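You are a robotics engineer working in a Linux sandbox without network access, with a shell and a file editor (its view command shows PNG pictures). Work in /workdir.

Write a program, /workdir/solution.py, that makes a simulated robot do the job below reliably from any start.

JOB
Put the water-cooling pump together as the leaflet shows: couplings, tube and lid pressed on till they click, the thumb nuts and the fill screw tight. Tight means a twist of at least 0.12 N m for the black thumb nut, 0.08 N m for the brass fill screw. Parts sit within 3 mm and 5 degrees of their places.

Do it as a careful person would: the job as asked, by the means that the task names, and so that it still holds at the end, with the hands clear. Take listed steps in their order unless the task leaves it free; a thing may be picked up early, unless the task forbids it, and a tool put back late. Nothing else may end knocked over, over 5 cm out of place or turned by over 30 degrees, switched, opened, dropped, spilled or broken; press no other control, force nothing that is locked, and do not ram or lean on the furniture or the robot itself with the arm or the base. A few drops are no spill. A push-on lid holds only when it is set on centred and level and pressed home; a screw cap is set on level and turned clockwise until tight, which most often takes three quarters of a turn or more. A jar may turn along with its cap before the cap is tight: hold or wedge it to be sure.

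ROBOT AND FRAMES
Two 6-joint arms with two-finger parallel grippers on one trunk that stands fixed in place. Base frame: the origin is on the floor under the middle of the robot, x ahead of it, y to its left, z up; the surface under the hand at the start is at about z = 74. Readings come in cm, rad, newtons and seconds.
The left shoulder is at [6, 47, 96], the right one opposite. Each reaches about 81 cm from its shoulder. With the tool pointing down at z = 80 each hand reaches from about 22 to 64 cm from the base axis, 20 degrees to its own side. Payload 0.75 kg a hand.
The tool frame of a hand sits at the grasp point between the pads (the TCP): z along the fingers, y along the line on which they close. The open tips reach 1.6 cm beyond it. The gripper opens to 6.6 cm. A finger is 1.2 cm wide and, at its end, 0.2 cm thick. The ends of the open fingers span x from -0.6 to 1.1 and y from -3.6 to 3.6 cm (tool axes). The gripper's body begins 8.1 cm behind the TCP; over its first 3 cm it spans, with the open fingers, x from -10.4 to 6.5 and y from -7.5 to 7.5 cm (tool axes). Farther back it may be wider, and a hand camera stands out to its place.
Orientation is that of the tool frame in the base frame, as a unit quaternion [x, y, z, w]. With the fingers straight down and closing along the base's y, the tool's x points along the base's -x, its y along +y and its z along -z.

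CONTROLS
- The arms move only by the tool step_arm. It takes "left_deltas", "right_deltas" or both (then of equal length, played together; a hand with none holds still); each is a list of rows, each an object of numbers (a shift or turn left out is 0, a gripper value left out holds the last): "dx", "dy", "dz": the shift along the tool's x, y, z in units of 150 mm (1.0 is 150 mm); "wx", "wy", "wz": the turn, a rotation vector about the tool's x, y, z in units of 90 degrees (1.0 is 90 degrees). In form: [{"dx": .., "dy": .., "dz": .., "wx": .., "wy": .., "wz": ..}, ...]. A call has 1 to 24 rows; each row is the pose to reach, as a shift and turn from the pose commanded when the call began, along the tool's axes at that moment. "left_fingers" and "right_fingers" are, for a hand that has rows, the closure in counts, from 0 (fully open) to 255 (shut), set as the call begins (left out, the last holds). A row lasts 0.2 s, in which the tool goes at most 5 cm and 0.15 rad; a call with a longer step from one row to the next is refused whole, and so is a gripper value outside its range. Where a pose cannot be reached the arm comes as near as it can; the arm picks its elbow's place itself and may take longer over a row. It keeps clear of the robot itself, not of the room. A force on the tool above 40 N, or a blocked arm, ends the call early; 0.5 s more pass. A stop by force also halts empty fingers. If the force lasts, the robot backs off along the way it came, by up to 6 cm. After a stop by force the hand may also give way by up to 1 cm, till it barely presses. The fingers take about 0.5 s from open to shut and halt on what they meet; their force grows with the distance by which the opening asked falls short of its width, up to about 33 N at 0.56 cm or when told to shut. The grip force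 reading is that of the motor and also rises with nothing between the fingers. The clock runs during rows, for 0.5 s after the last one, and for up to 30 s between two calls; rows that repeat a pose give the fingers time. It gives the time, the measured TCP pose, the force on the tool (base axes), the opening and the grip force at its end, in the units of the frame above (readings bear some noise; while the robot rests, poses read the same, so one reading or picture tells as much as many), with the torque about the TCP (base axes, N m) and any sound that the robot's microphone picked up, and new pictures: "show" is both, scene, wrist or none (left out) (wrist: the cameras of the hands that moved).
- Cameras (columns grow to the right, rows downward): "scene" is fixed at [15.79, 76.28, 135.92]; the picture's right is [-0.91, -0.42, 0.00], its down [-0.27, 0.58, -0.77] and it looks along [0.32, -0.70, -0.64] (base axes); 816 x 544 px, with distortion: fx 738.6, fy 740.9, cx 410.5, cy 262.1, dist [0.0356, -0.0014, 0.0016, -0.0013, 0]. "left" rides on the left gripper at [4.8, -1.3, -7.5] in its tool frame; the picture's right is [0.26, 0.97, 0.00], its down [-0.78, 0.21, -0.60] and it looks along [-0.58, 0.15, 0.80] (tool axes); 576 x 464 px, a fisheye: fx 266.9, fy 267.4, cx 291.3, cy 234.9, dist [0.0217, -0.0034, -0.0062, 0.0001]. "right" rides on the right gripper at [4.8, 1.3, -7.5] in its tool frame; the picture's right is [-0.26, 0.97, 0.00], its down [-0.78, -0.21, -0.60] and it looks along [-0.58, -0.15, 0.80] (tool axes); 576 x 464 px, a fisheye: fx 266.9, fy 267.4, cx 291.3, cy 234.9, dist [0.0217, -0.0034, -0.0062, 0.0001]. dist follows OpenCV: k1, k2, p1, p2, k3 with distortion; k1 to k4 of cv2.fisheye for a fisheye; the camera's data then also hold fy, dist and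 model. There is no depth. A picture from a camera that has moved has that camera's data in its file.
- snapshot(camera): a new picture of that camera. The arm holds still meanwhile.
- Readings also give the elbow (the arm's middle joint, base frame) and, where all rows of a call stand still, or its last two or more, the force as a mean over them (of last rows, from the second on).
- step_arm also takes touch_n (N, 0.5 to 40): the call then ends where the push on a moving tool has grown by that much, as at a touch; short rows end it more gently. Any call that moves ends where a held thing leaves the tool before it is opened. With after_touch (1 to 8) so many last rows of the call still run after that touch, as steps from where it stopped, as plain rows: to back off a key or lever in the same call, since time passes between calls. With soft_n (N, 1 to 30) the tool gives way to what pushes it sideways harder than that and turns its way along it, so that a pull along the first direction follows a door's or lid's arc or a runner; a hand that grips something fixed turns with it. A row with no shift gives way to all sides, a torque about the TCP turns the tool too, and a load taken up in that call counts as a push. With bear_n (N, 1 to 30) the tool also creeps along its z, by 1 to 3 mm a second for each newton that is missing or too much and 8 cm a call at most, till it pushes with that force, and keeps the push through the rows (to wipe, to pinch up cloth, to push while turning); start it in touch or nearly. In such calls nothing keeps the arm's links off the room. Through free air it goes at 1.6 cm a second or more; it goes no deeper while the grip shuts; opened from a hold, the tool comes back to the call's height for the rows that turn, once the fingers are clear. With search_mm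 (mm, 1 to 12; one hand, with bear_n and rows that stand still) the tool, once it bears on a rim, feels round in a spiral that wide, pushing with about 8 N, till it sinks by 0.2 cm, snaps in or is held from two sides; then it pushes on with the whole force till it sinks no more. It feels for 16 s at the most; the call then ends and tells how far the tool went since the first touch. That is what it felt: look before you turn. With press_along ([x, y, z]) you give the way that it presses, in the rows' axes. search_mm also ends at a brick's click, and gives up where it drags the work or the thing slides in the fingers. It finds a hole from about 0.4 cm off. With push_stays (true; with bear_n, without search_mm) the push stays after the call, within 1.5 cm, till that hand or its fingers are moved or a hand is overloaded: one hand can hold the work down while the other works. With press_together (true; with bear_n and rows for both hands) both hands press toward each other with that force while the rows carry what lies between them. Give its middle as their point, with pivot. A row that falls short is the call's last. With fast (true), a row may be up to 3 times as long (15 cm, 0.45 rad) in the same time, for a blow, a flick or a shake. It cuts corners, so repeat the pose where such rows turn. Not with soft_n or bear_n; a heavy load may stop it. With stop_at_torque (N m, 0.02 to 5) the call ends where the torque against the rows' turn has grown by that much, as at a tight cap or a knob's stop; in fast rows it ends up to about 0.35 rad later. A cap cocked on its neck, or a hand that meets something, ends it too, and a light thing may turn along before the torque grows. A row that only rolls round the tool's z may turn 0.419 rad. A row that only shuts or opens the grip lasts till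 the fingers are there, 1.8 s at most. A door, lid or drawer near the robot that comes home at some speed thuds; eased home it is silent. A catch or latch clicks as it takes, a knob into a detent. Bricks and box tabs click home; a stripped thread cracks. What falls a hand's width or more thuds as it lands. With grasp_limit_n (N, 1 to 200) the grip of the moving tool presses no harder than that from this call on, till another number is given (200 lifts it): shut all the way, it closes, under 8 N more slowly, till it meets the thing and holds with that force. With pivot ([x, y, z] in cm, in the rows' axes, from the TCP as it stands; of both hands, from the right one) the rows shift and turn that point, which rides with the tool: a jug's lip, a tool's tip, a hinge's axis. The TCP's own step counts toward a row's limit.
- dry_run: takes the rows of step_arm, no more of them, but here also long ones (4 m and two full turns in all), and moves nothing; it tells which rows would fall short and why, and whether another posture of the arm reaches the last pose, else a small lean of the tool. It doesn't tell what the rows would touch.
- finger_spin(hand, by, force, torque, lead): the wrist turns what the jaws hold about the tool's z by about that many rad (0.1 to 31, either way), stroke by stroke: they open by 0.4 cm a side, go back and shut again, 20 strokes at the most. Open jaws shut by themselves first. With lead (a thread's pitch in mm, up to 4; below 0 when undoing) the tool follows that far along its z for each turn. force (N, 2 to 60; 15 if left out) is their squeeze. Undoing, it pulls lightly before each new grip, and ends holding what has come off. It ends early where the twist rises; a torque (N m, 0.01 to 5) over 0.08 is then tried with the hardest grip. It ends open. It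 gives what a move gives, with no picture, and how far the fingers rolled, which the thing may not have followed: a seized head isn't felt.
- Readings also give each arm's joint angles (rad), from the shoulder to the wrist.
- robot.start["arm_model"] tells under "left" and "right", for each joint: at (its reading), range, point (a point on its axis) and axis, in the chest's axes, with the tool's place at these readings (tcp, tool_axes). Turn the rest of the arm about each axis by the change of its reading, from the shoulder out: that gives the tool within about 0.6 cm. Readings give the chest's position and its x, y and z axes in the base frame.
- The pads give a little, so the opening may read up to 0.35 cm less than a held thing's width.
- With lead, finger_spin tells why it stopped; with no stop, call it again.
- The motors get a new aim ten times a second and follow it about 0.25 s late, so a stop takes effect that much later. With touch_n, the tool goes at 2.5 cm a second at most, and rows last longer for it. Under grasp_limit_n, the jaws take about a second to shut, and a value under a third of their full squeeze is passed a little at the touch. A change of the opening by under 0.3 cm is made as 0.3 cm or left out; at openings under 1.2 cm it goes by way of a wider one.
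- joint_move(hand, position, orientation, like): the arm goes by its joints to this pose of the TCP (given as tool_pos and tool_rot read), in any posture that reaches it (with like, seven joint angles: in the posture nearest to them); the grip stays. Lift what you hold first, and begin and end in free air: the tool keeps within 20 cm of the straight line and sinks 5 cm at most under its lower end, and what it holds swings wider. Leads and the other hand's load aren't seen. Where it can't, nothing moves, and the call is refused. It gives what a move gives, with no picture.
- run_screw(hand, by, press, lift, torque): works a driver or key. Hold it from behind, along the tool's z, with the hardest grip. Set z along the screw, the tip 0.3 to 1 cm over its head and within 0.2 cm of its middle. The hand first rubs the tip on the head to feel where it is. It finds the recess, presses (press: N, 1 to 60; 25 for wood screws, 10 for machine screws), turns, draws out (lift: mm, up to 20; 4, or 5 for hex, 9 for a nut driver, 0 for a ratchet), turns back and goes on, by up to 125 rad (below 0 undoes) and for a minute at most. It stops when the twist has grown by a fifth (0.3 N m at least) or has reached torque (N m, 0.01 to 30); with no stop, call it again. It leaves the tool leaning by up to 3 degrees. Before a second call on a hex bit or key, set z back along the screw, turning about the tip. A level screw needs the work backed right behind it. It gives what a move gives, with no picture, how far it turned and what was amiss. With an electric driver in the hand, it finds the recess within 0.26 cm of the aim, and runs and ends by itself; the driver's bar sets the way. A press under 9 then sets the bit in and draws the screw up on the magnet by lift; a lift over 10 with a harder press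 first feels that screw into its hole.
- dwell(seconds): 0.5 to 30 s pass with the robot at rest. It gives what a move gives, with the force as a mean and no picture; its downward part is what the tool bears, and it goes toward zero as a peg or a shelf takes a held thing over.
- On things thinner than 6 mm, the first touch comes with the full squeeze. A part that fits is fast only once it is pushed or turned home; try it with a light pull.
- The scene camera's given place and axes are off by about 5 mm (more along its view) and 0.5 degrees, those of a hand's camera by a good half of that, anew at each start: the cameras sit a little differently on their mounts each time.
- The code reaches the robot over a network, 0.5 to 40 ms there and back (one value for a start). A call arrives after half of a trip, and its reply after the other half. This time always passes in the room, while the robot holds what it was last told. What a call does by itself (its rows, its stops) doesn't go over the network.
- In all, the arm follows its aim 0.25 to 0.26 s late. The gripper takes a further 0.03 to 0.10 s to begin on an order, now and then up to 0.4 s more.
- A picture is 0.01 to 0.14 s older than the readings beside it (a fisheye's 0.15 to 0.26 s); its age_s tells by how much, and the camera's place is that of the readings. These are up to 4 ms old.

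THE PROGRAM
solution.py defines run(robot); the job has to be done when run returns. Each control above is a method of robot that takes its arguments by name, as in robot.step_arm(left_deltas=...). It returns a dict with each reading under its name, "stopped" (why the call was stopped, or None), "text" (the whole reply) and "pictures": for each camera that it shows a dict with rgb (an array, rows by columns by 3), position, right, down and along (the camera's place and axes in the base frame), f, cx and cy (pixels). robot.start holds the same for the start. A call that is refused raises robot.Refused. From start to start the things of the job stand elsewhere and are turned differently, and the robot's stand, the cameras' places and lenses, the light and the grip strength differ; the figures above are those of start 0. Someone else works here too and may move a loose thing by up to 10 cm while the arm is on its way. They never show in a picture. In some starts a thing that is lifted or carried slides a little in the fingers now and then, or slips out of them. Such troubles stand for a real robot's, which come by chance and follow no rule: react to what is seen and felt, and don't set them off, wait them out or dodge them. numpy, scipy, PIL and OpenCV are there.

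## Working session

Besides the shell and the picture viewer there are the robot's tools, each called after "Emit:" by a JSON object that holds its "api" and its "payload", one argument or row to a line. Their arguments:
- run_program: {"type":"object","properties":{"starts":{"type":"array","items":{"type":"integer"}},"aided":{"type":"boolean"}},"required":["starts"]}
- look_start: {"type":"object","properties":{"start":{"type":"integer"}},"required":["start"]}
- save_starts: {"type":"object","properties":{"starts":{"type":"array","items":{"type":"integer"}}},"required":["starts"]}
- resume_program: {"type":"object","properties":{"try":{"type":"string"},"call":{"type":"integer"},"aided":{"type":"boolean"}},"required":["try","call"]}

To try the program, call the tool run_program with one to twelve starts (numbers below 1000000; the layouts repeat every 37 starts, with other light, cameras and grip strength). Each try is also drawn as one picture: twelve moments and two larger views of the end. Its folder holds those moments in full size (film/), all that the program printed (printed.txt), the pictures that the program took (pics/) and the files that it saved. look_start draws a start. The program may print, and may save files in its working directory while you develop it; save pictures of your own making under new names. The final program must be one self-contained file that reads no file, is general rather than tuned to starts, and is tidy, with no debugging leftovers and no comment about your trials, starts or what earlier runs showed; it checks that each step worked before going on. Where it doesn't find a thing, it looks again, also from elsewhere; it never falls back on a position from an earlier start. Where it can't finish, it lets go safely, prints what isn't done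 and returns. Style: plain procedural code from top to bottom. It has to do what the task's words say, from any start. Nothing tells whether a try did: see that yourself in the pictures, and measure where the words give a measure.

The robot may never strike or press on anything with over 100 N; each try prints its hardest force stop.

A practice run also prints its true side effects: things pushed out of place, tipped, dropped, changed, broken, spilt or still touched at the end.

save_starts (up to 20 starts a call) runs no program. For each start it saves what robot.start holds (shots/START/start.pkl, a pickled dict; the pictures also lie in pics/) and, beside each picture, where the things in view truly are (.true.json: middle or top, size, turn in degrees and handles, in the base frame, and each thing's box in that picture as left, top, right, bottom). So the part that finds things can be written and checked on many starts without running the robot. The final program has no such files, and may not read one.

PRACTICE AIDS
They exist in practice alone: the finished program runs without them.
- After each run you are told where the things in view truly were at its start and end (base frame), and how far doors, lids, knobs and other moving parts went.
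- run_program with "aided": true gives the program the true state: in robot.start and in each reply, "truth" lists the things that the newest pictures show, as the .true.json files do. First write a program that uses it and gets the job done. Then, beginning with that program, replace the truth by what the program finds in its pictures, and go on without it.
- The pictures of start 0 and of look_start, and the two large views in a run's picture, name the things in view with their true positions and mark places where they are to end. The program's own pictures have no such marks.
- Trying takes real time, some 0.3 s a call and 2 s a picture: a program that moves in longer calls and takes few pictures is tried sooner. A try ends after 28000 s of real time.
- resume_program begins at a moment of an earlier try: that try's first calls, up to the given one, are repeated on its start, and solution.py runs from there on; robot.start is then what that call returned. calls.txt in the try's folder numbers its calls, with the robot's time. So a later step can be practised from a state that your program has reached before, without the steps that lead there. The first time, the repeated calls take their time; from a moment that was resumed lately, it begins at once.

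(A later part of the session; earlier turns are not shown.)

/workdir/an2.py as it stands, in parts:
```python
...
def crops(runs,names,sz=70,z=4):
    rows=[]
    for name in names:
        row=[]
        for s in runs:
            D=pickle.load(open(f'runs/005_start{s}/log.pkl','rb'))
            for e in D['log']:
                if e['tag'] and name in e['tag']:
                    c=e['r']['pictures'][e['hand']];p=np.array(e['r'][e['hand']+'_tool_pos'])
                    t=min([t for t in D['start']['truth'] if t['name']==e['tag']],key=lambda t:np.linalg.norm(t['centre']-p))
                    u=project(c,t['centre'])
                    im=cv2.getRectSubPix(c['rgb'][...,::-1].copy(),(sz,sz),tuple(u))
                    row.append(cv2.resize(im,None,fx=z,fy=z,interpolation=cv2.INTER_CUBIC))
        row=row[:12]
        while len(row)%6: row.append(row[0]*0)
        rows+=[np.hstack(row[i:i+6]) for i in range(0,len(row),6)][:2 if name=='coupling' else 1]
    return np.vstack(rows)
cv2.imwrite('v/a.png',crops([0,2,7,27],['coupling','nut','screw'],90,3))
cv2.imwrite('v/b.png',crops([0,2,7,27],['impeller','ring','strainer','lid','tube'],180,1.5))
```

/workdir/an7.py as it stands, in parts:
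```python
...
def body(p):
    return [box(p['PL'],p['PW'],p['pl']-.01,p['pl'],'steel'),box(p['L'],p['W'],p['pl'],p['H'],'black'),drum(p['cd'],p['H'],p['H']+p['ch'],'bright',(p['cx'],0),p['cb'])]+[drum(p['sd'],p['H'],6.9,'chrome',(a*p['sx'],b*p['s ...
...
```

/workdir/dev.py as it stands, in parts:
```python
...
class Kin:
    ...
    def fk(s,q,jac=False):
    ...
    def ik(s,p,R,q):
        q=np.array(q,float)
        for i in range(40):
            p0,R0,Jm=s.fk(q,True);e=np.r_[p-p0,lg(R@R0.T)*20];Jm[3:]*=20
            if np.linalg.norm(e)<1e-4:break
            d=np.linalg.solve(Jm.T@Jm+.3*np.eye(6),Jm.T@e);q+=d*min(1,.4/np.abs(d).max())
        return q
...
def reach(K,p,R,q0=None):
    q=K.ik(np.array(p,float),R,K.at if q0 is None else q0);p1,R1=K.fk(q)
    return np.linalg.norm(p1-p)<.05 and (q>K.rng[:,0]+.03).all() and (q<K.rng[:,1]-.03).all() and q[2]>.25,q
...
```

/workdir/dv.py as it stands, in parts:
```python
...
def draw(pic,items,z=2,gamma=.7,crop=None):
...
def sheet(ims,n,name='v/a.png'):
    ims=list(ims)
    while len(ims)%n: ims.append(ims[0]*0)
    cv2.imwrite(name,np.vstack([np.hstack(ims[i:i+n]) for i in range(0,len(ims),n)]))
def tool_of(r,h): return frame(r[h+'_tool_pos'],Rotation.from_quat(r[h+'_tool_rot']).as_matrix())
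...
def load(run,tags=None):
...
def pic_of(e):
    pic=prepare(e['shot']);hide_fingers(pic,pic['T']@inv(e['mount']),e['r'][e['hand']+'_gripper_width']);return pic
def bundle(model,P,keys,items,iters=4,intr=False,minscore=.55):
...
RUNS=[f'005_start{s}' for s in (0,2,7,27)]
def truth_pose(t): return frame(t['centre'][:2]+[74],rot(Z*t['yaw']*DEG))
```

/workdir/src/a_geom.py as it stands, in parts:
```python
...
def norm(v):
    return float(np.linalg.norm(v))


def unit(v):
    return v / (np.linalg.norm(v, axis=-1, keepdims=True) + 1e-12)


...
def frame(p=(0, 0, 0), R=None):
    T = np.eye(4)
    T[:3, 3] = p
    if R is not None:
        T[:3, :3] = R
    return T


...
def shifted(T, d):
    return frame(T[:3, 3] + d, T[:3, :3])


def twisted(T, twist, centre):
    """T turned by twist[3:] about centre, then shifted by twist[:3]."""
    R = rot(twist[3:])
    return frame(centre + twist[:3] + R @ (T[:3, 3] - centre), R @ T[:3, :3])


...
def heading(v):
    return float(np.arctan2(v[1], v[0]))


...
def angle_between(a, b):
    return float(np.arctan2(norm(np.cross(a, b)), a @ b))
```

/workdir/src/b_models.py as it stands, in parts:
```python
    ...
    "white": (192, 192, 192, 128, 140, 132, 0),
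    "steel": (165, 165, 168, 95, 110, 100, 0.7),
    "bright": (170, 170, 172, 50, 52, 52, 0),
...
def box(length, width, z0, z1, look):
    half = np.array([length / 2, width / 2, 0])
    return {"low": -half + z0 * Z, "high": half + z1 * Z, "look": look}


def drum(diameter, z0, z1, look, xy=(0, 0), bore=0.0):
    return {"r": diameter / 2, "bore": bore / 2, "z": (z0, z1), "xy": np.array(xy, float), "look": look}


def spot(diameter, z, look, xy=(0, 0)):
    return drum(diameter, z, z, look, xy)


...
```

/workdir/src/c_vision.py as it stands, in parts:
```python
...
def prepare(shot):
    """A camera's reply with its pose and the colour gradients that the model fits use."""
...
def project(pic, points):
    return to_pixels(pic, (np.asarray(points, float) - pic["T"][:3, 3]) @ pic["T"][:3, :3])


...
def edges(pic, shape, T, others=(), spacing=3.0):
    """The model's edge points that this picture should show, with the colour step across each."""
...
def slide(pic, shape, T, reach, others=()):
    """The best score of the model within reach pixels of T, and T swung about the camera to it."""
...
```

```bash
cd /workdir; cat > an9.py <<'E'
from dv import *
from dev import Kin,J
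from scipy.optimize import least_squares
C=pickle.load(open('cal0.pkl','rb'))
def model(K,q,x,dirn):
    p,R,Jm=K.fk(q,True)
    # gravity lever arms
    Rr=np.eye(3);t=np.zeros(3);Ps=[];As=[]
    for i in range(6):
        Ps.append(Rr@K.pt[i]+t);As.append(Rr@K.ax[i]);Ri=rot(K.ax[i]*(q[i]-K.at[i]));t=t+Rr@(K.pt[i]-Ri@K.pt[i]);Rr=Rr@Ri
    cm=[((Ps[1]+Ps[2])/2,.8),((Ps[2]+Ps[4])/2,.7),(p-10*R[:,2]-1*R[:,0],1.0)]
    g=np.array([sum(m*np.cross(c-Ps[i],-Z)@As[i] for k,(c,m) in enumerate(cm) if k>=[0,0,1,2,2,2][i]) for i in range(6)])/100
    dq=x[:6]+x[6:12]*g+x[12:18]*dirn+x[30:36]*np.tanh(g/.005)
    p,R=K.fk(q+dq)
    p=p+x[18:21]+x[21]*unit(Ps[2]-Ps[1])+x[22]*unit(Ps[4]-Ps[2])+R@x[23:26]
    return frame(p,R@rot(x[26:29])),g
sets={'off':[*range(6)],'off+base':[*range(6),18,19,20],'+grav':[*range(6),18,19,20,7,8,9,10],'+len':[*range(6),18,19,20,21,22],'+mount':[*range(6),18,19,20,*range(23,29)],'+len+mount':[*range(6),18,19,20,21,22,*range(23,29)],'+gravmount':[*range(6),18,19,20,7,8,9,10,*range(23,29)],'all':[*range(36)]}
for run in RUNS:
  for h in ('left','right'):
    c=[i for i in C if i['run']==run and i['hand']==h];K=Kin(c[0]['start'],h);print(run,h)
    obs=[];qp=None
    nom=np.mean([inv(tool_of(i['r'],h))@i['cam'] for i in c],0)
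    for i in c:
        tool=i['T0']@inv(i['T'])@i['cam']@inv(i['mount']);q=np.array(i['r'][h+'_joint angles'])[J]
        rd=i['cam']@inv(nom);q=K.ik(rd[:3,3],rd[:3,:3],q)
        obs.append((q,tool,np.sign(q-qp) if qp is not None else np.zeros(6),i['T0']));qp=q
    for name,idx in sets.items():
        if run!=RUNS[0] and name not in('off','+gravmount','+len+mount','all'): continue
        def res(v,raw=False):
            x=np.zeros(37);x[idx]=v[:-1];out=[]
            for q,tool,d,T0 in obs:
                m=model(K,q,x,d)[0];tl=twisted(tool,np.r_[0,0,0,0,0,v[-1]],T0[:3,3]);gp=gap(m,tl)
                gp[:3]+=np.cross(gp[3:],T0[:3,3]+4*Z-tl[:3,3]);out.append(gp)
            out=np.array(out)
            if raw: return out
            sig=np.r_[[.05]*6,[.1]*6,[.01]*6,[.3]*8,[.01]*4,[.01]*7][idx]
            return np.r_[(out/[.04,.04,.04,.004,.004,.004]).ravel(),v[:-1]/sig,v[-1]/.005]
        s=least_squares(res,np.zeros(len(idx)+1),loss='soft_l1',max_nfev=12)
        sc=np.r_[[57.3]*18,[1]*8,[57.3]*11][idx]
        print('  ',name,np.sqrt((res(s.x,True)**2).mean(0))*[10,10,10,57.3,57.3,57.3],(s.x[:-1]*sc).round(1 if name=='all' else 2))
E
time python3 an9.py | sed 's/  */ /g'
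```

```text
005_start0 left
 off [0.53 0.39 0.62 0.39 0.36 0.11] [-0.73 -0.48 0.14 2.11 0.19 -1.11]
 off+base [0.52 0.37 0.6 0.39 0.36 0.11] [-0.73 -0.44 0.12 2.11 0.17 -1.11 -0.01 0.01 0.03]
 +grav [0.5 0.37 0.56 0.37 0.36 0.11] [-0.71 -0.51 0.31 2.09 0.25 -1.07 0. -0. 0.01 0.1 -0.65 2.06 0.57]
 +len [0.52 0.38 0.6 0.39 0.35 0.11] [-0.73 -0.44 0.13 2.12 0.19 -1.12 -0.01 0.01 0.01 0.03 -0. ]
 +mount [0.52 0.35 0.6 0.37 0.33 0.1 ] [-0.72 -0.46 0.14 2.06 0.15 -0.78 -0.01 0.01 0.01 -0.02 0. -0.02 0.09 0.12 0.28]
 +len+mount [0.52 0.36 0.59 0.36 0.33 0.1 ] [-0.72 -0.45 0.14 2.06 0.16 -0.76 -0.01 0.01 0.01 0.01 -0.01 -0.02 0. -0.01 0.09 0.11 0.29]
 +gravmount [0.48 0.33 0.76 0.36 0.32 0.1 ] [-0.73 -1.1 0.45 2.08 0.1 -0.92 -0. 0. 0.01 0.69 -0.53 2.26 0.32 -0.05 -0. -0.03 0.05 0.2 0.14]
 all [0.46 0.43 0.54 0.32 0.35 0.12] [-0.7 -0.2 0. 1.9 0.3 -0.4 0. 0. 0. 0. 0. -0. 0. 0. 0. -0.1 -0. -0. 0. 0. 0. 0. -0. -0. 0. -0. 0.2 0.2 0.4 0. -0. -0.2 0. 0. -0. -0. ]
005_start0 right
 off [1.39 1.16 0.83 0.38 0.29 0.34] [ 0.66 -0.25 0.12 -1.05 -1.14 3.55]
 off+base [1.39 1.16 0.82 0.38 0.29 0.34] [ 0.66 -0.25 0.12 -1.05 -1.14 3.55 -0. -0. 0. ]
 +grav [1.37 1.17 0.82 0.38 0.37 1. ] [ 0.73 -0.39 0.25 -1.18 -1.26 3.53 -0. -0. 0. 0.09 0.05 0.12 -0.05]
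 +len [1.39 1.16 0.82 0.38 0.29 0.34] [ 0.66 -0.25 0.12 -1.05 -1.14 3.55 -0. -0. 0. 0. -0. ]
 +mount [0.54 0.68 0.81 0.3 0.29 0.12] [ 0.8 -0.42 0.53 -1.04 -1.39 2.77 -0.02 -0.02 0.01 -0.05 -0.01 -0.03 0.09 -0.13 1.72]
 +len+mount [0.54 0.67 0.78 0.3 0.3 0.12] [ 0.81 -0.41 0.53 -1.05 -1.4 2.74 -0.01 -0.02 0.01 0.01 -0.02 -0.05 -0.01 -0.02 0.1 -0.13 1.77]
 +gravmount [0.93 0.83 0.91 0.34 0.32 0.82] [ 0.8 -0.31 0.19 -1.02 -1.07 2.28 -0. -0. 0. 0.06 0.01 0.09 -0.05 -0. -0. -0. 0.15 -0.28 2.25]
 all [0.9 0.64 0.77 0.32 0.36 0.25] [ 0.8 -0.2 0.1 -1.1 -1.1 2.1 -0. 0.1 0. 0. -0. 0. 0. 0. -0. -0.1 -0. 0.2 -0. -0. 0. 0. -0. -0. -0. -0. 0.1 -0.2 2. -0. -0. -0.2 0.1 0.1 -0. 0. ]
005_start2 left
 off [0.77 0.49 0.61 0.34 0.35 0.11] [ 0.47 0.07 -0.43 -0.45 -0.15 -0.66]
 +len+mount [0.32 0.23 0.48 0.29 0.29 0.11] [ 0.37 0.47 -0.77 -0.42 -0.3 -0.74 -0.33 0.16 0.08 0.08 0.09 -0.06 0.06 -0.06 -0.07 0.24 0.03]
 +gravmount [0.36 0.3 0.48 0.29 0.27 0.12] [ 0.51 -0.25 -0.23 -0.4 -0.3 -0.72 -0.03 0.03 0.01 0.41 -0.48 3.96 1.28 -0.04 0.06 -0.03 -0.11 0.24 0.06]
 all [0.34 0.39 0.5 0.3 0.27 0.12] [ 0.5 -0.2 -0.2 -0.4 -0.3 -0.6 -0. 0.4 -0.2 0.4 0.7 -0. 0. 0. -0. -0. -0. 0. -0. 0. 0. 0. 0. -0. 0. -0. -0.1 0.2 0.1 -0. 0. -0. -0. 0.1 0. 0. ]
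005_start2 right
 off [0.34 0.66 0.47 0.55 0.24 0.13] [-0.65 -0.04 -0.02 1.26 0.52 0.77]
 +len+mount [0.31 0.59 0.46 0.44 0.25 0.13] [-0.65 -0.04 0.05 1.26 0.52 0.59 0.01 0.01 0.01 0.03 0.01 -0.03 0.01 -0.03 0.06 0.05 0.17]
 +gravmount [0.3 0.57 0.47 0.47 0.25 0.13] [-0.65 -0.01 0.08 1.27 0.49 0.61 0.01 0.01 0.02 -0.02 -0.15 0.19 0.77 -0.03 0.02 -0.03 0.07 0.06 0.15]
 all [0.36 0.6 0.49 0.49 0.23 0.14] [-0.7 -0. 0. 1.3 0.5 0.4 0. 0. -0.1 0.1 0. 0. 0. -0. 0. 0. -0. -0. 0. 0. 0. 0. 0. -0. 0. -0. 0. 0. 0.3 -0. 0. -0. -0. -0. 0. 0.2]
005_start7 left
 off [0.81 0.71 1.08 0.33 0.56 0.11] [-1.33 0.13 -0.7 1.98 2.51 -0.96]
 +len+mount [0.52 0.42 0.74 0.3 0.49 0.11] [-1.34 -0.13 -0.31 2.02 2.42 -0.88 0.04 -0.04 -0. 0.01 0.06 -0.08 -0. -0.01 -0.1 0.1 0.21]
 +gravmount [0.53 0.51 0.55 0.33 0.54 0.11] [-1.33 0.68 -0.55 2. 2.53 -0.74 0.01 -0.01 0. -0.72 -0.35 -0.32 0.06 -0.04 0. -0.01 -0.07 -0.02 0.36]
 all [0.62 0.45 0.63 0.32 0.55 0.11] [-1.3 0.4 -0.3 2. 2.5 -0.7 0. -0.6 -0.5 0.1 0.2 0. -0.1 -0. -0. -0. -0. -0.1 0. -0. 0. 0. 0. -0. 0. -0. -0.1 -0. 0.4 0. 0. 0.2 -0.1 0. 0. 0.2]
005_start7 right
 off [0.57 0.51 0.88 0.46 0.31 0.11] [-2.17 -0.28 0.45 4.49 1.15 -0.68]
 +len+mount [0.36 0.37 0.8 0.38 0.33 0.11] [-2.17 -0.34 0.6 4.53 1.14 -0.47 0.01 0.01 0.01 0.02 0.01 -0.03 0.04 -0.01 0.11 -0.07 -0.14]
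 +gravmount [0.37 0.44 0.71 0.4 0.34 0.11] [-2.19 -0.58 0.75 4.57 1.17 -0.5 0.01 0.01 0.01 0.3 -0.54 -0.24 0.04 -0.04 0.04 -0.01 0.13 -0.06 -0.16]
 all [0.78 0.4 0.97 0.31 0.34 0.15] [-2. -0.4 0.5 4.2 1.1 -0.4 -0. 0.3 -0.3 0.1 -0. 0. 0. 0. 0. 0. -0. 0.1 0. 0. 0. 0. 0. -0. 0. -0. -0. -0. -0.1 -0. -0. -0.2 0.3 -0.1 -0.1 0.3]
005_start27 left
 off [1.04 0.87 0.47 0.31 0.27 0.14] [ 0.15 -0.41 0.31 0.88 -1.09 -1.71]
 +len+mount [0.79 0.7 0.36 0.24 0.28 0.14] [ 0.16 -0.25 0.04 0.86 -1.05 -1.47 -0.04 0.05 -0. -0.04 -0.05 -0.02 -0.02 -0. 0.04 -0.1 0.14]
 +gravmount [0.83 0.9 0.38 0.32 0.42 0.16] [ 0.21 -0.24 -0.12 0.83 -0.68 -0.68 -0. 0. -0. 0.08 -0.06 0.03 -0.02 0. -0. -0. 0.11 -0.2 0.66]
 all [0.9 1.04 0.48 0.42 0.42 0.17] [ 0.4 -0. -0.2 0.6 -0.4 -0.5 0. 0. -0.1 0. -0. -0. 0. 0. 0. -0.1 0. -0. -0. 0. -0. -0. -0. -0. -0. 0. 0.1 -0.3 0.5 0. 0. -0. -0.2 0. -0.1 -0. ]
005_start27 right
 off [0.62 0.54 0.87 0.47 0.4 0.13] [-1.34 -0.59 0.81 2.94 -0.26 -1.96]
 +len+mount [0.5 0.46 0.79 0.44 0.37 0.13] [-1.36 -0.61 0.93 3. -0.4 -1.34 -0.01 -0.01 0.01 0.02 -0.01 -0.04 0.02 -0.03 0.07 0.11 -0.65]
 +gravmount [0.48 0.39 0.68 0.46 0.39 0.12] [-1.35 -1.06 1.28 2.98 -0.41 -1.27 -0. -0. 0.01 0.46 -0.72 1.09 -0.38 -0.04 0.02 -0.02 0.06 0.12 -0.67]
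 all [0.61 0.53 0.71 0.43 0.39 0.14] [-1.3 -0.4 0.4 2.9 -0.2 -1. -0. 0.2 0.1 0.1 -0. 0. 0. 0. -0. 0. -0. 0. -0. -0. 0. 0. -0. -0. 0. -0. -0. 0.1 -1. 0. 0. -0.4 0.4 0. -0. 0.1]
real	1m36.782s
user	1m36.834s
sys	0m0.041s
```

```bash
cd /workdir
cat > an10.py <<'E'
from dev import *
for run in ['004_start0','005_start0','005_start2','005_start7','005_start27']:
  D=pickle.load(open(f'runs/{run}/log.pkl','rb'));L=D['log']
  for h in ('left','right'):
    K=Kin(D['start'],h);Xs=[];Ts=[];Ds=[];qp=None
    for e in L:
        if e['hand']!=h:continue
        r=e['r'];q=np.array(r[h+'_joint angles'])[J];qc=K.ik(*e['cmd'][h],q)
        if np.abs(qc-q).max()>.06: qp=qc;continue
        p,R,Jm=K.fk(q,True);tau=Jm.T@np.r_[np.array(r[h+'_wrist_force'])/100,r[h+'_moment']]
        Xs.append(q-qc);Ts.append(tau);Ds.append(qc-qp if qp is not None else q*0);qp=qc
    if len(Xs)<20: continue
    Xs,Ts,Ds=map(np.array,(Xs,Ts,Ds))
    f=[np.polyfit(Xs[:,j],Ts[:,j],1) for j in range(6)]
    print(run,h,'K',np.array([x[0] for x in f]),'zero',np.array([-x[1]/x[0]*1000 for x in f]),'res',np.array([np.std(Ts[:,j]-np.polyval(f[j],Xs[:,j])) for j in range(6)]))
    print('    lag+',np.array([np.median(Xs[Ds[:,j]>.04,j]) for j in range(6)])*1000,np.array([np.std(Xs[Ds[:,j]>.04,j]) for j in range(6)])*1000,'lag-',np.array([np.median(Xs[Ds[:,j]<-.04,j]) for j in range(6)])*1000,np.array([np.std(Xs[Ds[:,j]<-.04,j]) for j in range(6)])*1000)
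D=pickle.load(open(f'runs/005_start7/log.pkl','rb'));K=Kin(D['start'],'left')
for e in [e for e in D['log'] if e['tag']=='fing' and e['hand']=='left']:
    r=e['r'];print(r['left_tool_pos'],r['left_tool_rot'],r['left_joint angles'],r['pictures']['left']['position'],r['pictures']['left']['along']*100)
E
python3 an10.py | sed 's/  */ /g'
```

```text
004_start0 left K [ 46.91 -0.41 279.85 0.02 -159.05 13.36] zero [ 0.15 936.07 -5.18 909.86 5.37 0.6 ] res [0.29 1.17 1.7 0.19 2.02 0.06]
 lag+ [ -5.11 -7.84 -13.75 -6.14 -0.39 -5.34] [1.73 3.89 4.85 2.59 4.12 3.64] lag- [ 2.99 19.06 6.79 6.04 11.59 8.41] [1.18 7.16 5.13 3.79 5.39 3.38]
005_start0 left K [ 36.17 20.81 172.21 -0.38 35.18 8.86] zero [ -1.9 -20.31 -1.05 -0.42 -6.3 -0.21] res [0.34 1.17 2.17 0.2 1.93 0.06]
 lag+ [-6.27 -7.61 -6.72 -2.66 -2.36 -5.31] [4.63 6.68 4.29 4.47 6.54 6.61] lag- [ 3.01 11.78 7.39 0.56 0.4 5.61] [ 2.73 8.89 10.09 6.52 4.67 3.16]
005_start0 right K [40.97 67.34 64.23 -5.11 31.36 6.44] zero [ 0.76 3.79 -4.4 -2.34 -2.99 5.8 ] res [0.43 1.32 2.28 0.22 1.72 0.07]
 lag+ [-3.59 0.52 -6.79 -7.46 -0.65 -5. ] [3.05 5.4 9.62 7.19 9.43 6.72] lag- [ 3.62 19.88 2.04 -2.6 4.64 9.98] [ 3.13 10.35 17.72 9.02 6.56 6.99]
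005_start2 left K [ 38.1 39.96 118.47 -4.93 -5.22 4.64] zero [-0.43 -4.24 5.18 -0.42 32.42 -3.72] res [0.41 1.34 2.3 0.25 1.91 0.07]
 lag+ [-2.86 -2.82 -0.07 -4.2 -3.55 -6.13] [3.02 4.74 9.41 4.64 7.29 5.64] lag- [ 4.11 18.36 15.8 0.21 1.79 6.78] [ 3.14 10.74 11.34 5.62 5.41 6.89]
005_start2 right K [ 2.94 36.88 160.33 -6.12 -33.33 7.28] zero [-2.33 -8.66 3.11 12.66 6.54 -0.11] res [0.45 1.52 2.34 0.23 2.03 0.05]
 lag+ [-1.67 -6.54 -4.44 -0.77 -5.09 -5.23] [2.73 6.1 6.95 6.93 5.85 4.22] lag- [ 2.03 16.92 14.7 3. 1.99 6.36] [ 2.31 6.78 10.33 5.55 4.78 5.63]
005_start7 left K [ 10.07 37.93 133.82 -5.56 -22.81 7.95] zero [ 2.5 -3.65 1.3 -0.6 -7.51 -1.96] res [0.39 1.53 2.47 0.22 1.97 0.07]
 lag+ [-3.59 -7.85 -8.1 0.99 -5.47 -4.62] [2.51 9.53 5.19 6.74 8.14 5.97] lag- [ 0.98 13.56 13.49 4.57 1.83 4.99] [ 4.01 12.15 14.3 7.34 3.98 5.7 ]
005_start7 right K [ 21.39 42.97 132.58 -6. 2.3 5.98] zero [ 5.13 -2.1 -4.88 -0.19 -51.22 0.66] res [0.36 1.57 2.4 0.22 1.99 0.05]
 lag+ [ -4.22 -4.16 -10.21 -1.47 -1.13 -7.35] [2.02 7.3 5.42 7.03 8.52 5.38] lag- [ 4.63 16.42 4.44 5.21 4.11 3.87] [ 1.99 8.89 12.99 7.65 5.3 4.84]
005_start27 left K [ 17.14 29.12 84.87 2.72 -47.26 7.2 ] zero [ -0.88 -10.13 -2.24 -0.27 4.75 -0.65] res [0.35 1.21 2.28 0.18 1.88 0.06]
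 lag+ [-2.15 -6.71 -6.28 -5.69 -4.77 -3.74] [ 2.74 5.47 10.74 5.38 6.09 6.42] lag- [-0.27 15.47 8.05 -2.8 1.9 7.44] [2.73 9.65 9.14 6.82 5.02 5.83]
005_start27 right K [22.14 61.23 91.94 -2.26 29.86 3.47] zero [ 2.59 1.14 -4.96 -2.33 -1.21 6.93] res [0.34 1.12 2.07 0.22 1.55 0.07]
 lag+ [-4.31 -2.34 -7.54 -3.85 -0.79 -3.8 ] [ 2.13 7.02 6.66 11.41 8.86 5.24] lag- [ 6.38 15.8 3.96 1.65 4.45 7.74] [ 2.71 10.25 11.56 8.75 6.1 8.77]
[36.04, 27.63, 97.42] [0.003, 1.0, 0.005, -0.005] [0.574, 0.044, 0.0, 1.81, -0.003, 1.306, 0.569] [ 31.35 26.28 104.93] [ 56.93 15.88 -80.67]
[35.98, 27.65, 97.45] [0.004, 1.0, 0.006, -0.007] [0.574, 0.042, 0.0, 1.81, -0.002, 1.309, 0.567] [ 31.31 26.3 104.94] [ 56.58 15.91 -80.9 ]
[35.9, 27.65, 97.36] [0.003, 1.0, 0.004, -0.008] [0.574, 0.042, 0.0, 1.812, 0.002, 1.307, 0.565] [ 31.25 26.31 104.9 ] [ 56.48 15.6 -81.03]
[35.92, 27.69, 97.44] [0.002, 1.0, 0.003, -0.008] [0.571, 0.04, 0.0, 1.813, 0.003, 1.306, 0.565] [ 31.26 26.35 104.96] [ 56.5 15.5 -81.04]
[35.91, 27.76, 97.43] [0.003, 1.0, 0.005, -0.008] [0.571, 0.04, 0.0, 1.813, 0.0, 1.309, 0.565] [ 31.26 26.43 104.96] [ 56.51 15.81 -80.97]
[35.89, 27.7, 97.41] [0.003, 1.0, 0.004, -0.009] [0.571, 0.038, 0.0, 1.813, 0.003, 1.307, 0.564] [ 31.25 26.4 104.99] [ 56.42 15.46 -81.1 ]
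[35.95, 27.7, 97.42] [0.004, 1.0, 0.003, -0.007] [0.571, 0.038, 0.0, 1.815, 0.003, 1.304, 0.564] [ 31.28 26.4 104.96] [ 56.71 15.37 -80.93]
[35.93, 27.78, 97.43] [0.003, 1.0, 0.005, -0.007] [0.571, 0.038, 0.0, 1.815, 0.0, 1.306, 0.564] [ 31.26 26.47 104.94] [ 56.67 15.69 -80.89]
```

```bash
cd /workdir; cat > src/d_arm.py <<'E'

# ---------------------------------------------------------------- arm models

HANDS = ("left", "right")
JOINTS = [0, 1, 3, 4, 5, 6]
ARM = {}


def other(hand):
    return HANDS[1 - HANDS.index(hand)]


def spin(angle):
    c, s = np.cos(angle), np.sin(angle)
    return np.array([[c, -s, 0], [s, c, 0], [0, 0, 1]])


def nod(angle):
    c, s = np.cos(angle), np.sin(angle)
    return np.array([[c, 0, s], [0, 1, 0], [-s, 0, c]])


def pointing(yaw, pitch=0.0):
    """Fingers down with the camera looking along yaw; pitch lifts the fingertips that way."""
    return spin(yaw) @ nod(np.pi - pitch)


def read_arm_model(start, hand):
    model = start["arm_model"][hand]
    points = np.array(model["point"])[JOINTS] + start["chest position"]
    upper, sign = points[2] - points[1], np.sign(model["axis"][0][2])
    signs = np.array([sign, 1, 1, sign, 1, sign])
    ARM[hand] = {
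        "shoulder": points[1], "signs": signs, "range": np.sort(np.array(model["range"])[JOINTS] * signs[:, None]),
        "links": (norm(upper), norm(points[4] - points[2]),
                  norm(np.array(model["tcp"]) + start["chest position"] - points[4])),
        "crank": angle_between(upper, Z) * np.sign(upper @ way(sign * model["at"][0])) - model["at"][1],
        "zero": np.zeros(6), "lag": LAG.copy(), "held": None, "closure": 0}


def forward(hand, q):
    arm = ARM[hand]
    base = spin(q[0])
    forearm = base @ nod(q[1] + q[2])
    R = forearm @ spin(q[3]) @ nod(q[4]) @ spin(q[5])
    upper = base @ nod(q[1] + arm["crank"])[:, 2]
    return frame(arm["shoulder"] + np.array([upper, forearm[:, 2], R[:, 2]]).T @ arm["links"], R)


def backward(hand, T):
    """Joint angles for a tool pose, elbow up and wrist bent down; None beyond the arm's length."""
    arm = ARM[hand]
    a, b, c = arm["links"]
    wrist = T[:3, 3] - c * T[:3, 2] - arm["shoulder"]
    span = norm(wrist)
    if not 12 < span < a + b:
        return None
    bend = np.arccos((span ** 2 - a * a - b * b) / (2 * a * b))
    upper = np.arccos(wrist[2] / span) - np.arctan2(b * np.sin(bend), a + b * np.cos(bend))
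    R = (spin(heading(wrist)) @ nod(upper + bend)).T @ T[:3, :3]
    return np.array([heading(wrist), upper - arm["crank"], bend + arm["crank"], np.arctan2(R[1, 2], R[0, 2]),
                     np.arccos(np.clip(R[2, 2], -1, 1)), np.arctan2(R[2, 1], -R[2, 0])])


def jacobian(hand, q):
    T = forward(hand, q)
    return np.array([gap(T, forward(hand, q + 1e-4 * e)) / 1e-4 for e in np.eye(6)]).T


def joints_for(hand, T, margin=0.03):
    """The motor angles that truly put the tool at T, or None where that is out of reach."""
    q = backward(hand, T)
    if q is None:
        return None
    q = q - ARM[hand]["zero"]
    low, high = ARM[hand]["range"].T
    ok = (q > low + margin).all() and (q < high - margin).all() and q[2] > 0.27 and q[4] > 0.15 and abs(q[3]) < 2
    return q if ok else None


def tool(hand):
    """Where the tool truly is, by the last reading."""
    return forward(hand, ARM[hand]["q"] + ARM[hand]["zero"])


def radial(hand, p):
    return heading(p - ARM[hand]["shoulder"])


def stretch(hand, p):
    return norm((p - ARM[hand]["shoulder"])[:2])


def adjust(sightings, poses, hands):
    """Finds the motors' zero errors, the cameras' mounts and the poses of things on the table.

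    A sighting is (hand, motor angles, key of the thing, its pose in the camera's frame, information).
    """
    keys = sorted({s[2] for s in sightings})
    start = {h: 12 * i for i, h in enumerate(hands)}
    start.update({k: 12 * len(hands) + 3 * i for i, k in enumerate(keys)})
    x = np.zeros(12 * len(hands) + 3 * len(keys))
    spread = np.r_[[0.03, 0.012, 0.012, 0.04, 0.04, 0.04, 0.025, 0.02, 0.035, 0.004, 0.004, 0.004] * len(hands),
                   [5, 5, 0.5] * len(keys)]
    for h in hands:
        x[start[h]:start[h] + 6] = ARM[h]["zero"]

    def mount(h, v):
        return twisted(ARM[h]["seen mount"], v, np.zeros(3))

    def thing(k, v):
        return twisted(poses[k], np.r_[v[:2], 0, 0, 0, v[2]], poses[k][:3, 3])

    def miss(s, v):
        camera = forward(s[0], s[1] + v[:6]) @ mount(s[0], v[6:12])
        return gap(s[3], inv(camera) @ thing(s[2], v[12:]))

    for robust in (30, 10, 4, 3, 3):
        H, g = np.diag(spread ** -2.0), -x / spread ** 2
        for s in sightings:
            index = np.r_[start[s[0]] + np.arange(12), start[s[2]] + np.arange(3)]
            r = miss(s, x[index])
            J = np.array([miss(s, x[index] + 1e-5 * e) - r for e in np.eye(15)]).T / 1e-5
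            W = s[4] / (1 + r @ s[4] @ r / robust ** 2)
            H[np.ix_(index, index)] += J.T @ W @ J
            g[index] -= J.T @ W @ r
        x += np.linalg.solve(H, g)
    for h in hands:
        ARM[h]["zero"] = x[start[h]:start[h] + 6]
        ARM[h]["mount"] = mount(h, x[start[h] + 6:start[h] + 12])
    return {k: thing(k, x[start[k]:start[k] + 3]) for k in keys}


def sighting(pic, key, T, cov):
    """What a fit tells about a thing's pose, in the frame of the camera."""
    turn = np.kron(np.eye(2), pic["T"][:3, :3].T)
    seen = inv(pic["T"]) @ T
    wobble = np.vstack([np.cross(np.eye(3), seen[:3, 3]).T, np.eye(3)]) * 0.002
    cov = turn @ cov @ turn.T + wobble @ wobble.T + np.diag([0.03, 0.03, 0.03, 0.002, 0.002, 0.002]) ** 2
    return pic["hand"], pic["q"], key, seen, np.linalg.inv(cov)

E
cat >> src/b_models.py <<'E'
# How far each joint comes to rest from its aim after turning up and after turning down (rad).
LAG = np.array([[-6, -5, -13, -5, -1, -5], [6, 20, 4, 5, 8, 6]]) / 1000
E
sed -i 's/\[a-c\]_/[a-d]_/' dv.py; sed -i 's/"steel": (165, 165, 168, 95, 110, 100, 0.7)/"steel": (165, 165, 168, 84, 128, 102, 0.5)/' src/b_models.py
cat > an11.py <<'E'
from dv import *
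BODY=[box(15.92,8.7,.52,.53,'steel'),box(14,5.6,.53,4.05,'black'),drum(4.13,4.05,4.48,'bright',(-1.8,0),3.53)]+[drum(.45,4.05,6.9,'chrome',(a*6.1,b*1.9)) for a in(1,-1) for b in (1,-1)]
C=pickle.load(open('cal0.pkl','rb'));out={}
for run in RUNS:
    E=load(run);S=[]
    for h in HANDS:
        read_arm_model(E[0]['start'],h);c=[e for e in E if e['hand']==h]
        told=np.mean([inv(tool_of(e['r'],h))@prepare(e['shot'])['T'] for e in c[:10]],0);told[:3,:3]=Rotation.from_matrix(told[:3,:3]).as_matrix()
        ARM[h]['told']=told;ARM[h]['seen mount']=c[0]['mount']
    for e,i in zip([e for e in E if e['tag']=='cal'],[i for i in C if i['run']==run]):
        pic=pic_of(e);h=pic['hand']=e['hand'];pic['q']=backward(h,pic['T']@inv(ARM[h]['told']) if sys.argv[1]=='c' else tool_of(e['r'],h))
        T,s,n,cov=fit(pic,BODY,i['T'],(i['T'],i['T'][:3,3],np.diag([2,2,2,.1,.1,.1])**2),reaches=(2,));S.append(sighting(pic,'body',T,cov))
    t0=time.time();Tb=adjust(S,{'body':i['T0']},HANDS)['body'];print(run,gap(i['T0'],Tb)*[1,1,1,57,57,57],round(time.time()-t0,1))
    for h in HANDS:
        r=np.array([gap(shifted(Tb,4*Z),forward(h,s[1]+ARM[h]['zero'])@ARM[h]['mount']@s[3]@frame(4*Z)) for s in S if s[0]==h])
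        print(' ',h,ARM[h]['zero']/DEG,gap(ARM[h]['seen mount'],ARM[h]['mount'])*[1,1,1,57,57,57],'res',r.mean(0)*[10,10,10,57,57,57],r.std(0)*[10,10,10,57,57,57],'chi',np.median([(lambda g:g@s[4]@g)(gap(s[3],inv(forward(h,s[1]+ARM[h]['zero'])@ARM[h]['mount'])@Tb)) for s in S if s[0]==h]).round(1))
    out[run]={h:dict(ARM[h]) for h in HANDS}
pickle.dump(out,open('arms.pkl','wb'))
E
python3 an11.py t| sed 's/  */ /g';python3 an11.py c| sed 's/  */ /g'
```

```text
005_start0 [0.25 0.1 0. 0. 0. 0.29] 0.4
 left [ 0.96 -0.36 -0.01 -2.14 0.23 1.07] [-0.05 0.01 -0.04 -0. 0.05 0.01] res [ 0.08 -0.02 -0.03 -0.08 -0.26 0.05] [0.46 0.42 0.54 0.34 0.27 0.13] chi 2.7
 right [ 0.58 -0.21 0.23 -1.03 -1.49 4.22] [-0.05 0.01 -0.03 0.04 -0.07 0.04] res [ 0.06 0.02 -0.07 0.17 -0.22 -0.09] [0.43 0.4 0.66 0.31 0.26 0.13] chi 2.9
005_start2 [ 0.08 -0.18 0. 0. 0. -0.83] 0.4
 left [-0.51 0.25 -0.67 0.37 -0.22 0.8 ] [-0.05 -0.01 -0.04 -0.12 0.12 0.01] res [-0.01 -0.05 0. -0.12 -0.11 -0. ] [0.36 0.33 0.49 0.28 0.31 0.12] chi 2.2
 right [-0.84 -0.16 0.25 1.29 0.53 0.74] [-0.02 0.02 -0.06 0.03 -0.04 0.01] res [ 0.01 0.01 0. 0.36 -0.05 -0.02] [0.38 0.4 0.47 0.18 0.23 0.14] chi 2.3
005_start7 [-0.56 0.1 0. 0. 0. -0.02] 0.4
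 left [ 1. -0.38 0.1 -2. 2.46 1.37] [-0.05 -0. -0.02 -0.09 0.1 0.01] res [-0.07 0.01 0.14 0.02 -0.15 0.08] [0.5 0.43 0.62 0.33 0.42 0.13] chi 2.8
 right [-1.65 -0.42 0.67 4.44 1.36 -0.8 ] [-0.01 0.02 -0.01 0.09 -0.15 -0.01] res [-0.05 0.15 -0.19 0.21 0.05 -0.02] [0.53 0.53 1.09 0.26 0.43 0.11] chi 3.7
005_start27 [ 0.34 -0.22 0. 0. 0. -0.35] 0.4
 left [-0.13 0.02 -0.37 -0.78 -1.06 1.57] [-0.03 0.01 0.01 -0.02 -0.11 0.02] res [-0.11 -0.12 0.06 0.03 -0.09 0.08] [0.81 0.47 0.36 0.26 0.23 0.14] chi 2.0
 right [-1.73 -0.44 0.63 2.9 -0.27 -1.9 ] [-0.05 0.02 -0.06 0. 0.14 -0.02] res [-0.07 0.14 -0.21 0.31 0.01 0.03] [0.52 0.45 0.74 0.3 0.4 0.13] chi 3.2Traceback (most recent call last):
  File "/workdir/an11.py", line 13, in <module>
    t0=time.time();Tb=adjust(S,{'body':i['T0']},HANDS)['body'];print(run,gap(i['T0'],Tb)*[1,1,1,57,57,57],round(time.time()-t0,1))
                      ~~~~~~^^^^^^^^^^^^^^^^^^^^^^^^^^
  File "/workdir/src/d_arm.py", line 122, in adjust
    r = miss(s, x[index])
  File "/workdir/src/d_arm.py", line 115, in miss
    camera = forward(s[0], s[1] + v[:6]) @ mount(s[0], v[6:12])
                           ~~~~~^~~~~~~
TypeError: unsupported operand type(s) for +: 'NoneType' and 'float'
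```

```bash
cd /workdir; python3 - <<'E'
s=open('src/d_arm.py').read()
s=s.replace('''elbow up and wrist bent down; None beyond the arm's length."""''','''elbow up and wrist bent down; stretched where it is too far."""''')
s=s.replace('''    if not 12 < span < a + b:
        return None
    bend = np.arccos((span ** 2 - a * a - b * b) / (2 * a * b))''','''    bend = np.arccos(np.clip((span ** 2 - a * a - b * b) / (2 * a * b), -1, 1))''')
s=s.replace('''    q = backward(hand, T)
    if q is None:
        return None
    q = q - ARM[hand]["zero"]
    low, high = ARM[hand]["range"].T
    ok = (q > low + margin).all() and (q < high - margin).all() and q[2] > 0.27 and q[4] > 0.15 and abs(q[3]) < 2
    return q if ok else None''','''    true = backward(hand, T)
    q = true - ARM[hand]["zero"]
    low, high = ARM[hand]["range"].T
    within = (q > low + margin).all() and (q < high - margin).all()
    return q if within and 0.27 < min(q[2], true[2]) < 2.7 and q[4] > 0.15 and abs(q[3]) < 2 else None''')
open('src/d_arm.py','w').write(s)
s=open('src/b_models.py').read()
s=s.replace('0.875','0.835').replace('-0.09,','-0.13,').replace('-2.356','-2.396').replace('1.868','1.828')
open('src/b_models.py','w').write(s)
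E
cat > an12.py <<'E'
from dv import *
A=pickle.load(open('arms.pkl','rb'));E=[]
BODY=[box(15.92,8.7,.52,.53,'steel'),box(14,5.6,.53,4.05,'black'),drum(4.13,4.05,4.48,'bright',(-1.8,0),3.53)]+[drum(.45,4.05,6.9,'chrome',(a*6.1,b*1.9)) for a in(1,-1) for b in (1,-1)]
for run in RUNS:
    ARM.update(A[run]);L=load(run);Ts=[]
    for e in L:
        h=e['hand'];q=backward(h,tool_of(e['r'],h));T=forward(h,q+ARM[h]['zero'])@ARM[h]['mount'];e['mount']=ARM[h]['mount']
        e['shot'].update(position=T[:3,3],right=T[:3,0],down=T[:3,1],along=T[:3,2])
    # bring the calibrated frame to the true one by the things' true places
    T0=truth_pose(L[0]['start']['truth'][0])
    for e in L[:52:6]:
        pic=pic_of(e);T=slide(pic,BODY,T0,15)[1];Ts.append(gap(T0,fit(pic,BODY,T,(T,T[:3,3],np.diag([.5,.5,.05,.001,.001,.02])**2))[0]))
    G=T0@inv(twisted(T0,np.median(Ts,0)*[1,1,0,0,0,1],T0[:3,3]))
    for e in L:
        T=G@prepare(e['shot'])['T'];e['shot'].update(position=T[:3,3],right=T[:3,0],down=T[:3,1],along=T[:3,2]);e['r']={k:v for k,v in e['r'].items() if k!='pictures'};e['start']={'truth':e['start']['truth']}
    E+=L
pickle.dump(E,open('E.pkl','wb'))
E
python3 an12.py
cat > an13.py <<'E'
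from dv import *
E=pickle.load(open('E.pkl','rb'))
def items_for(name,far,h,lying=False):
    out=[]
    for e in E:
        cam=dict(e['shot']);cam['T']=frame(cam['position'],np.array([cam['right'],cam['down'],cam['along']]).T)
        for t in e['start']['truth']:
            if name not in t['name']: continue
            c=np.array(t['centre']);u=project(cam,c)
            if norm(c-cam['position'])>far or not(30<u[1]<330 and 70<u[0]<500) or cam['position'][0]<17: continue
            if (u[1]>150 and not 240<u[0]<360): continue
            T=truth_pose(t)
            if lying: T=frame(c,spin(t['yaw']*DEG)@nod(t['tilt']*DEG))@frame(-h/2*Z)
            out.append(dict(e=e,T=T,cov=np.diag([.3,.3,.05,.003,.003,.03] if not lying else [.4,.4,.05,.02,.02,.05])**2,reach=9))
    return out
M={
'top':(lambda p:[box(14,p['W'],0,p['H'],'white'),drum(p['d'],p['H'],3.2,'white',(p['cx'],0)),drum(p['d']+.04,p['r0'],p['r1'],'red',(p['cx'],0)),spot(p['hd'],3.201,'pit',(p['cx'],0))]+[spot(p['sd'],p['H']+.001,'black',(a*p['sx'],b*p['sy'])) for a in(1,-1) for b in(1,-1)]+[spot(p['pd'],p['H']+.001,'pit',(p['px'],b*p['py'])) for b in(1,-1)],dict(W=5.6,H=2.2,d=3.6,cx=-1.8,r0=2.5,r1=2.7,hd=1.6,sd=.6,sx=6.1,sy=1.9,pd=1.0,px=3.0,py=1.4),24,0),
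'impeller':(lambda p:[drum(p['d0'],0,p['h0'],'black'),drum(p['d'],p['h0'],p['h'],'orange'),spot(p['hd'],p['h']+.001,'brown')],dict(d0=2.6,h0=1.3,d=3.4,h=2.3,hd=1.2),24,0),
'nut':(lambda p:[drum(p['d'],0,p['h'],'black')],dict(d=1.6,h=1.5),18,0),
'screw':(lambda p:[drum(p['d0'],0,p['h0'],'brass'),drum(p['d'],p['h0'],p['h'],'brass')],dict(d0=1.2,h0=.7,d=2.2,h=2.0),22,0),
'lid':(lambda p:[drum(p['d0'],0,p['h0'],'black'),drum(p['d'],p['h0'],p['h'],'black'),spot(p['hd'],p['h']+.001,'hole')],dict(d0=3.8,h0=.7,d=4.8,h=2.1,hd=1.3),26,0),
'strainer':(lambda p:[drum(p['d0'],0,p['h0'],'blue'),drum(p['dm'],p['h0'],p['h1'],'mesh'),drum(p['d'],p['h1'],p['h'],'blue')],dict(d0=1.6,h0=1.2,dm=1.5,h1=4.9,d=1.6,h=5.6),24,0),
'ring':(lambda p:[drum(p['d'],p['z0'],p['z1'],'red',bore=p['b']),box(6.8,6.8,0,p['pl'],'pink'),box(p['bw'],p['bl'],p['pl'],p['bh'],'pink'),drum(p['kd'],p['bh'],1.8,'pink')],dict(d=4.85,b=4.15,z0=1.3,z1=1.7,pl=.3,bw=1.6,bl=6.8,bh=1.3,kd=1.5),24,0),
'fitting':(lambda p:[box(19,4,0,p['pl'],'pink')]+[drum(p[f'd{i}'],p['pl'],p['h'],'pink',(p[f'x{i}'],0),p[f'b{i}']) for i in range(4)],dict(pl=.3,h=1.4,x0=-7,x1=-2.5,x2=2.5,x3=7,d0=2,d1=2,d2=2.6,d3=2.2,b0=1.1,b1=1.1,b2=1.7,b3=1.3),26,0),
'coupling':(lambda p:[drum(p['d0'],0,p['h0'],'chrome'),drum(p['d'],p['h0'],p['h1'],'chrome'),drum(p['d2'],p['h1'],p['h'],'chrome')],dict(d0=.95,h0=.8,d=1.8,h1=1.9,d2=1.05,h=3.5),17,3.5),
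'tube':(lambda p:[drum(p['d0'],0,p['h0'],'black',bore=p['b0']),drum(p['d'],p['h0'],p['h'],'clear')],dict(d0=4.85,b0=3.8,h0=1.2,d=4.3,h=9),26,9),
}
ims=[]
for name in sys.argv[2:]:
    f,P,far,h=M[name];it=items_for(name,far,h,h>0)
    if len(it)>70: it=it[::len(it)//60+1]
    print(name,len(it));P=bundle(f,P,list(P),it,iters=5,minscore=.55)
    it.sort(key=lambda i:norm(i['T'][:3,3]-i['e']['shot']['position']))
    for i in [it[1],it[len(it)//4],it[len(it)//2],it[len(it)*3//4]]:
        pic=pic_of(i['e']);u=edges(pic,f(P),i['T'])['pixels'];c=int(np.ptp(u,axis=0).max()*1.2+10) if len(u) else 50
        ims.append(cv2.resize(draw(pic,[(f(P),i['T'])],z=round(330/c+.5),crop=c),(330,330),interpolation=cv2.INTER_AREA))
sheet(ims,4,sys.argv[1])
E
export OPENBLAS_NUM_THREADS=1; python3 an13.py v/a.png top impeller nut screw lid > /tmp/o0 & python3 an13.py v/b.png strainer ring fitting coupling tube > /tmp/o1; wait; grep -v '^$' /tmp/o0 /tmp/o1 -h | awk 'NR%4==1||NR%4==0'
```

```text
top 14
{'W': 5.601, 'H': 2.186, 'd': 3.766, 'cx': -1.813, 'r0': 2.387, 'r1': 2.672, 'hd': 1.671, 'sd': 0.623, 'sx': 6.129, 'sy': 1.908, 'pd': 1.078, 'px': 3.019, 'py': 1.505} [0.87 0.81 0.29 0.  ] 14
impeller 19
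{'d0': 2.788, 'h0': 1.345, 'd': 3.436, 'h': 2.33, 'hd': 1.144} [0.99 0.96 0.24 0.  ] 19
nut 48
{'d': 1.579, 'h': 1.394} [0.89 0.52 0.25 0.  ] 47
screw 19
{'d0': 0.927, 'h0': 0.763, 'd': 2.131, 'h': 1.999} [0.94 0.77 0.28 0.  ] 19
lid 16
{'d0': 3.556, 'h0': 0.865, 'd': 4.893, 'h': 2.155, 'hd': 1.323} [0.94 0.84 0.2  0.  ] 16
strainer 20
{'d0': 1.632, 'h0': 1.283, 'dm': 1.589, 'h1': 4.977, 'd': 1.594, 'h': 5.549} [0.9  0.77 0.31 0.  ] 20
ring 14
{'d': 4.935, 'b': 4.184, 'z0': 1.33, 'z1': 1.7, 'pl': 0.401, 'bw': 1.588, 'bl': 6.881, 'bh': 1.276, 'kd': 1.591} [0.92 0.88 0.25 0.  ] 14
fitting 26
{'pl': 0.363, 'h': 1.309, 'x0': -7.268, 'x1': -2.42, 'x2': 2.432, 'x3': 7.266, 'd0': 1.922, 'd1': 1.919, 'd2': 2.542, 'd3': 2.132, 'b0': 1.051, 'b1': 1.09, 'b2': 1.719, 'b3': 1.29} [0.95 0.9  0.27 0.  ] 26
coupling 19
{'d0': 0.906, 'h0': 0.813, 'd': 1.727, 'h1': 2.013, 'd2': 0.989, 'h': 3.508} [0.65 0.47 0.41 0.  ] 17
tube 21
{'d0': 4.845, 'b0': 3.8, 'h0': 1.248, 'd': 4.32, 'h': 9.0} [0.11 0.03  nan 0.  ] 0
numpy/_core/fromnumeric.py:3860: RuntimeWarning: Mean of empty slice.
  return _methods._mean(a, axis=axis, dtype=dtype,
numpy/_core/_methods.py:144: RuntimeWarning: invalid value encountered in scalar divide
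  ret = ret.dtype.type(ret / rcount)
```

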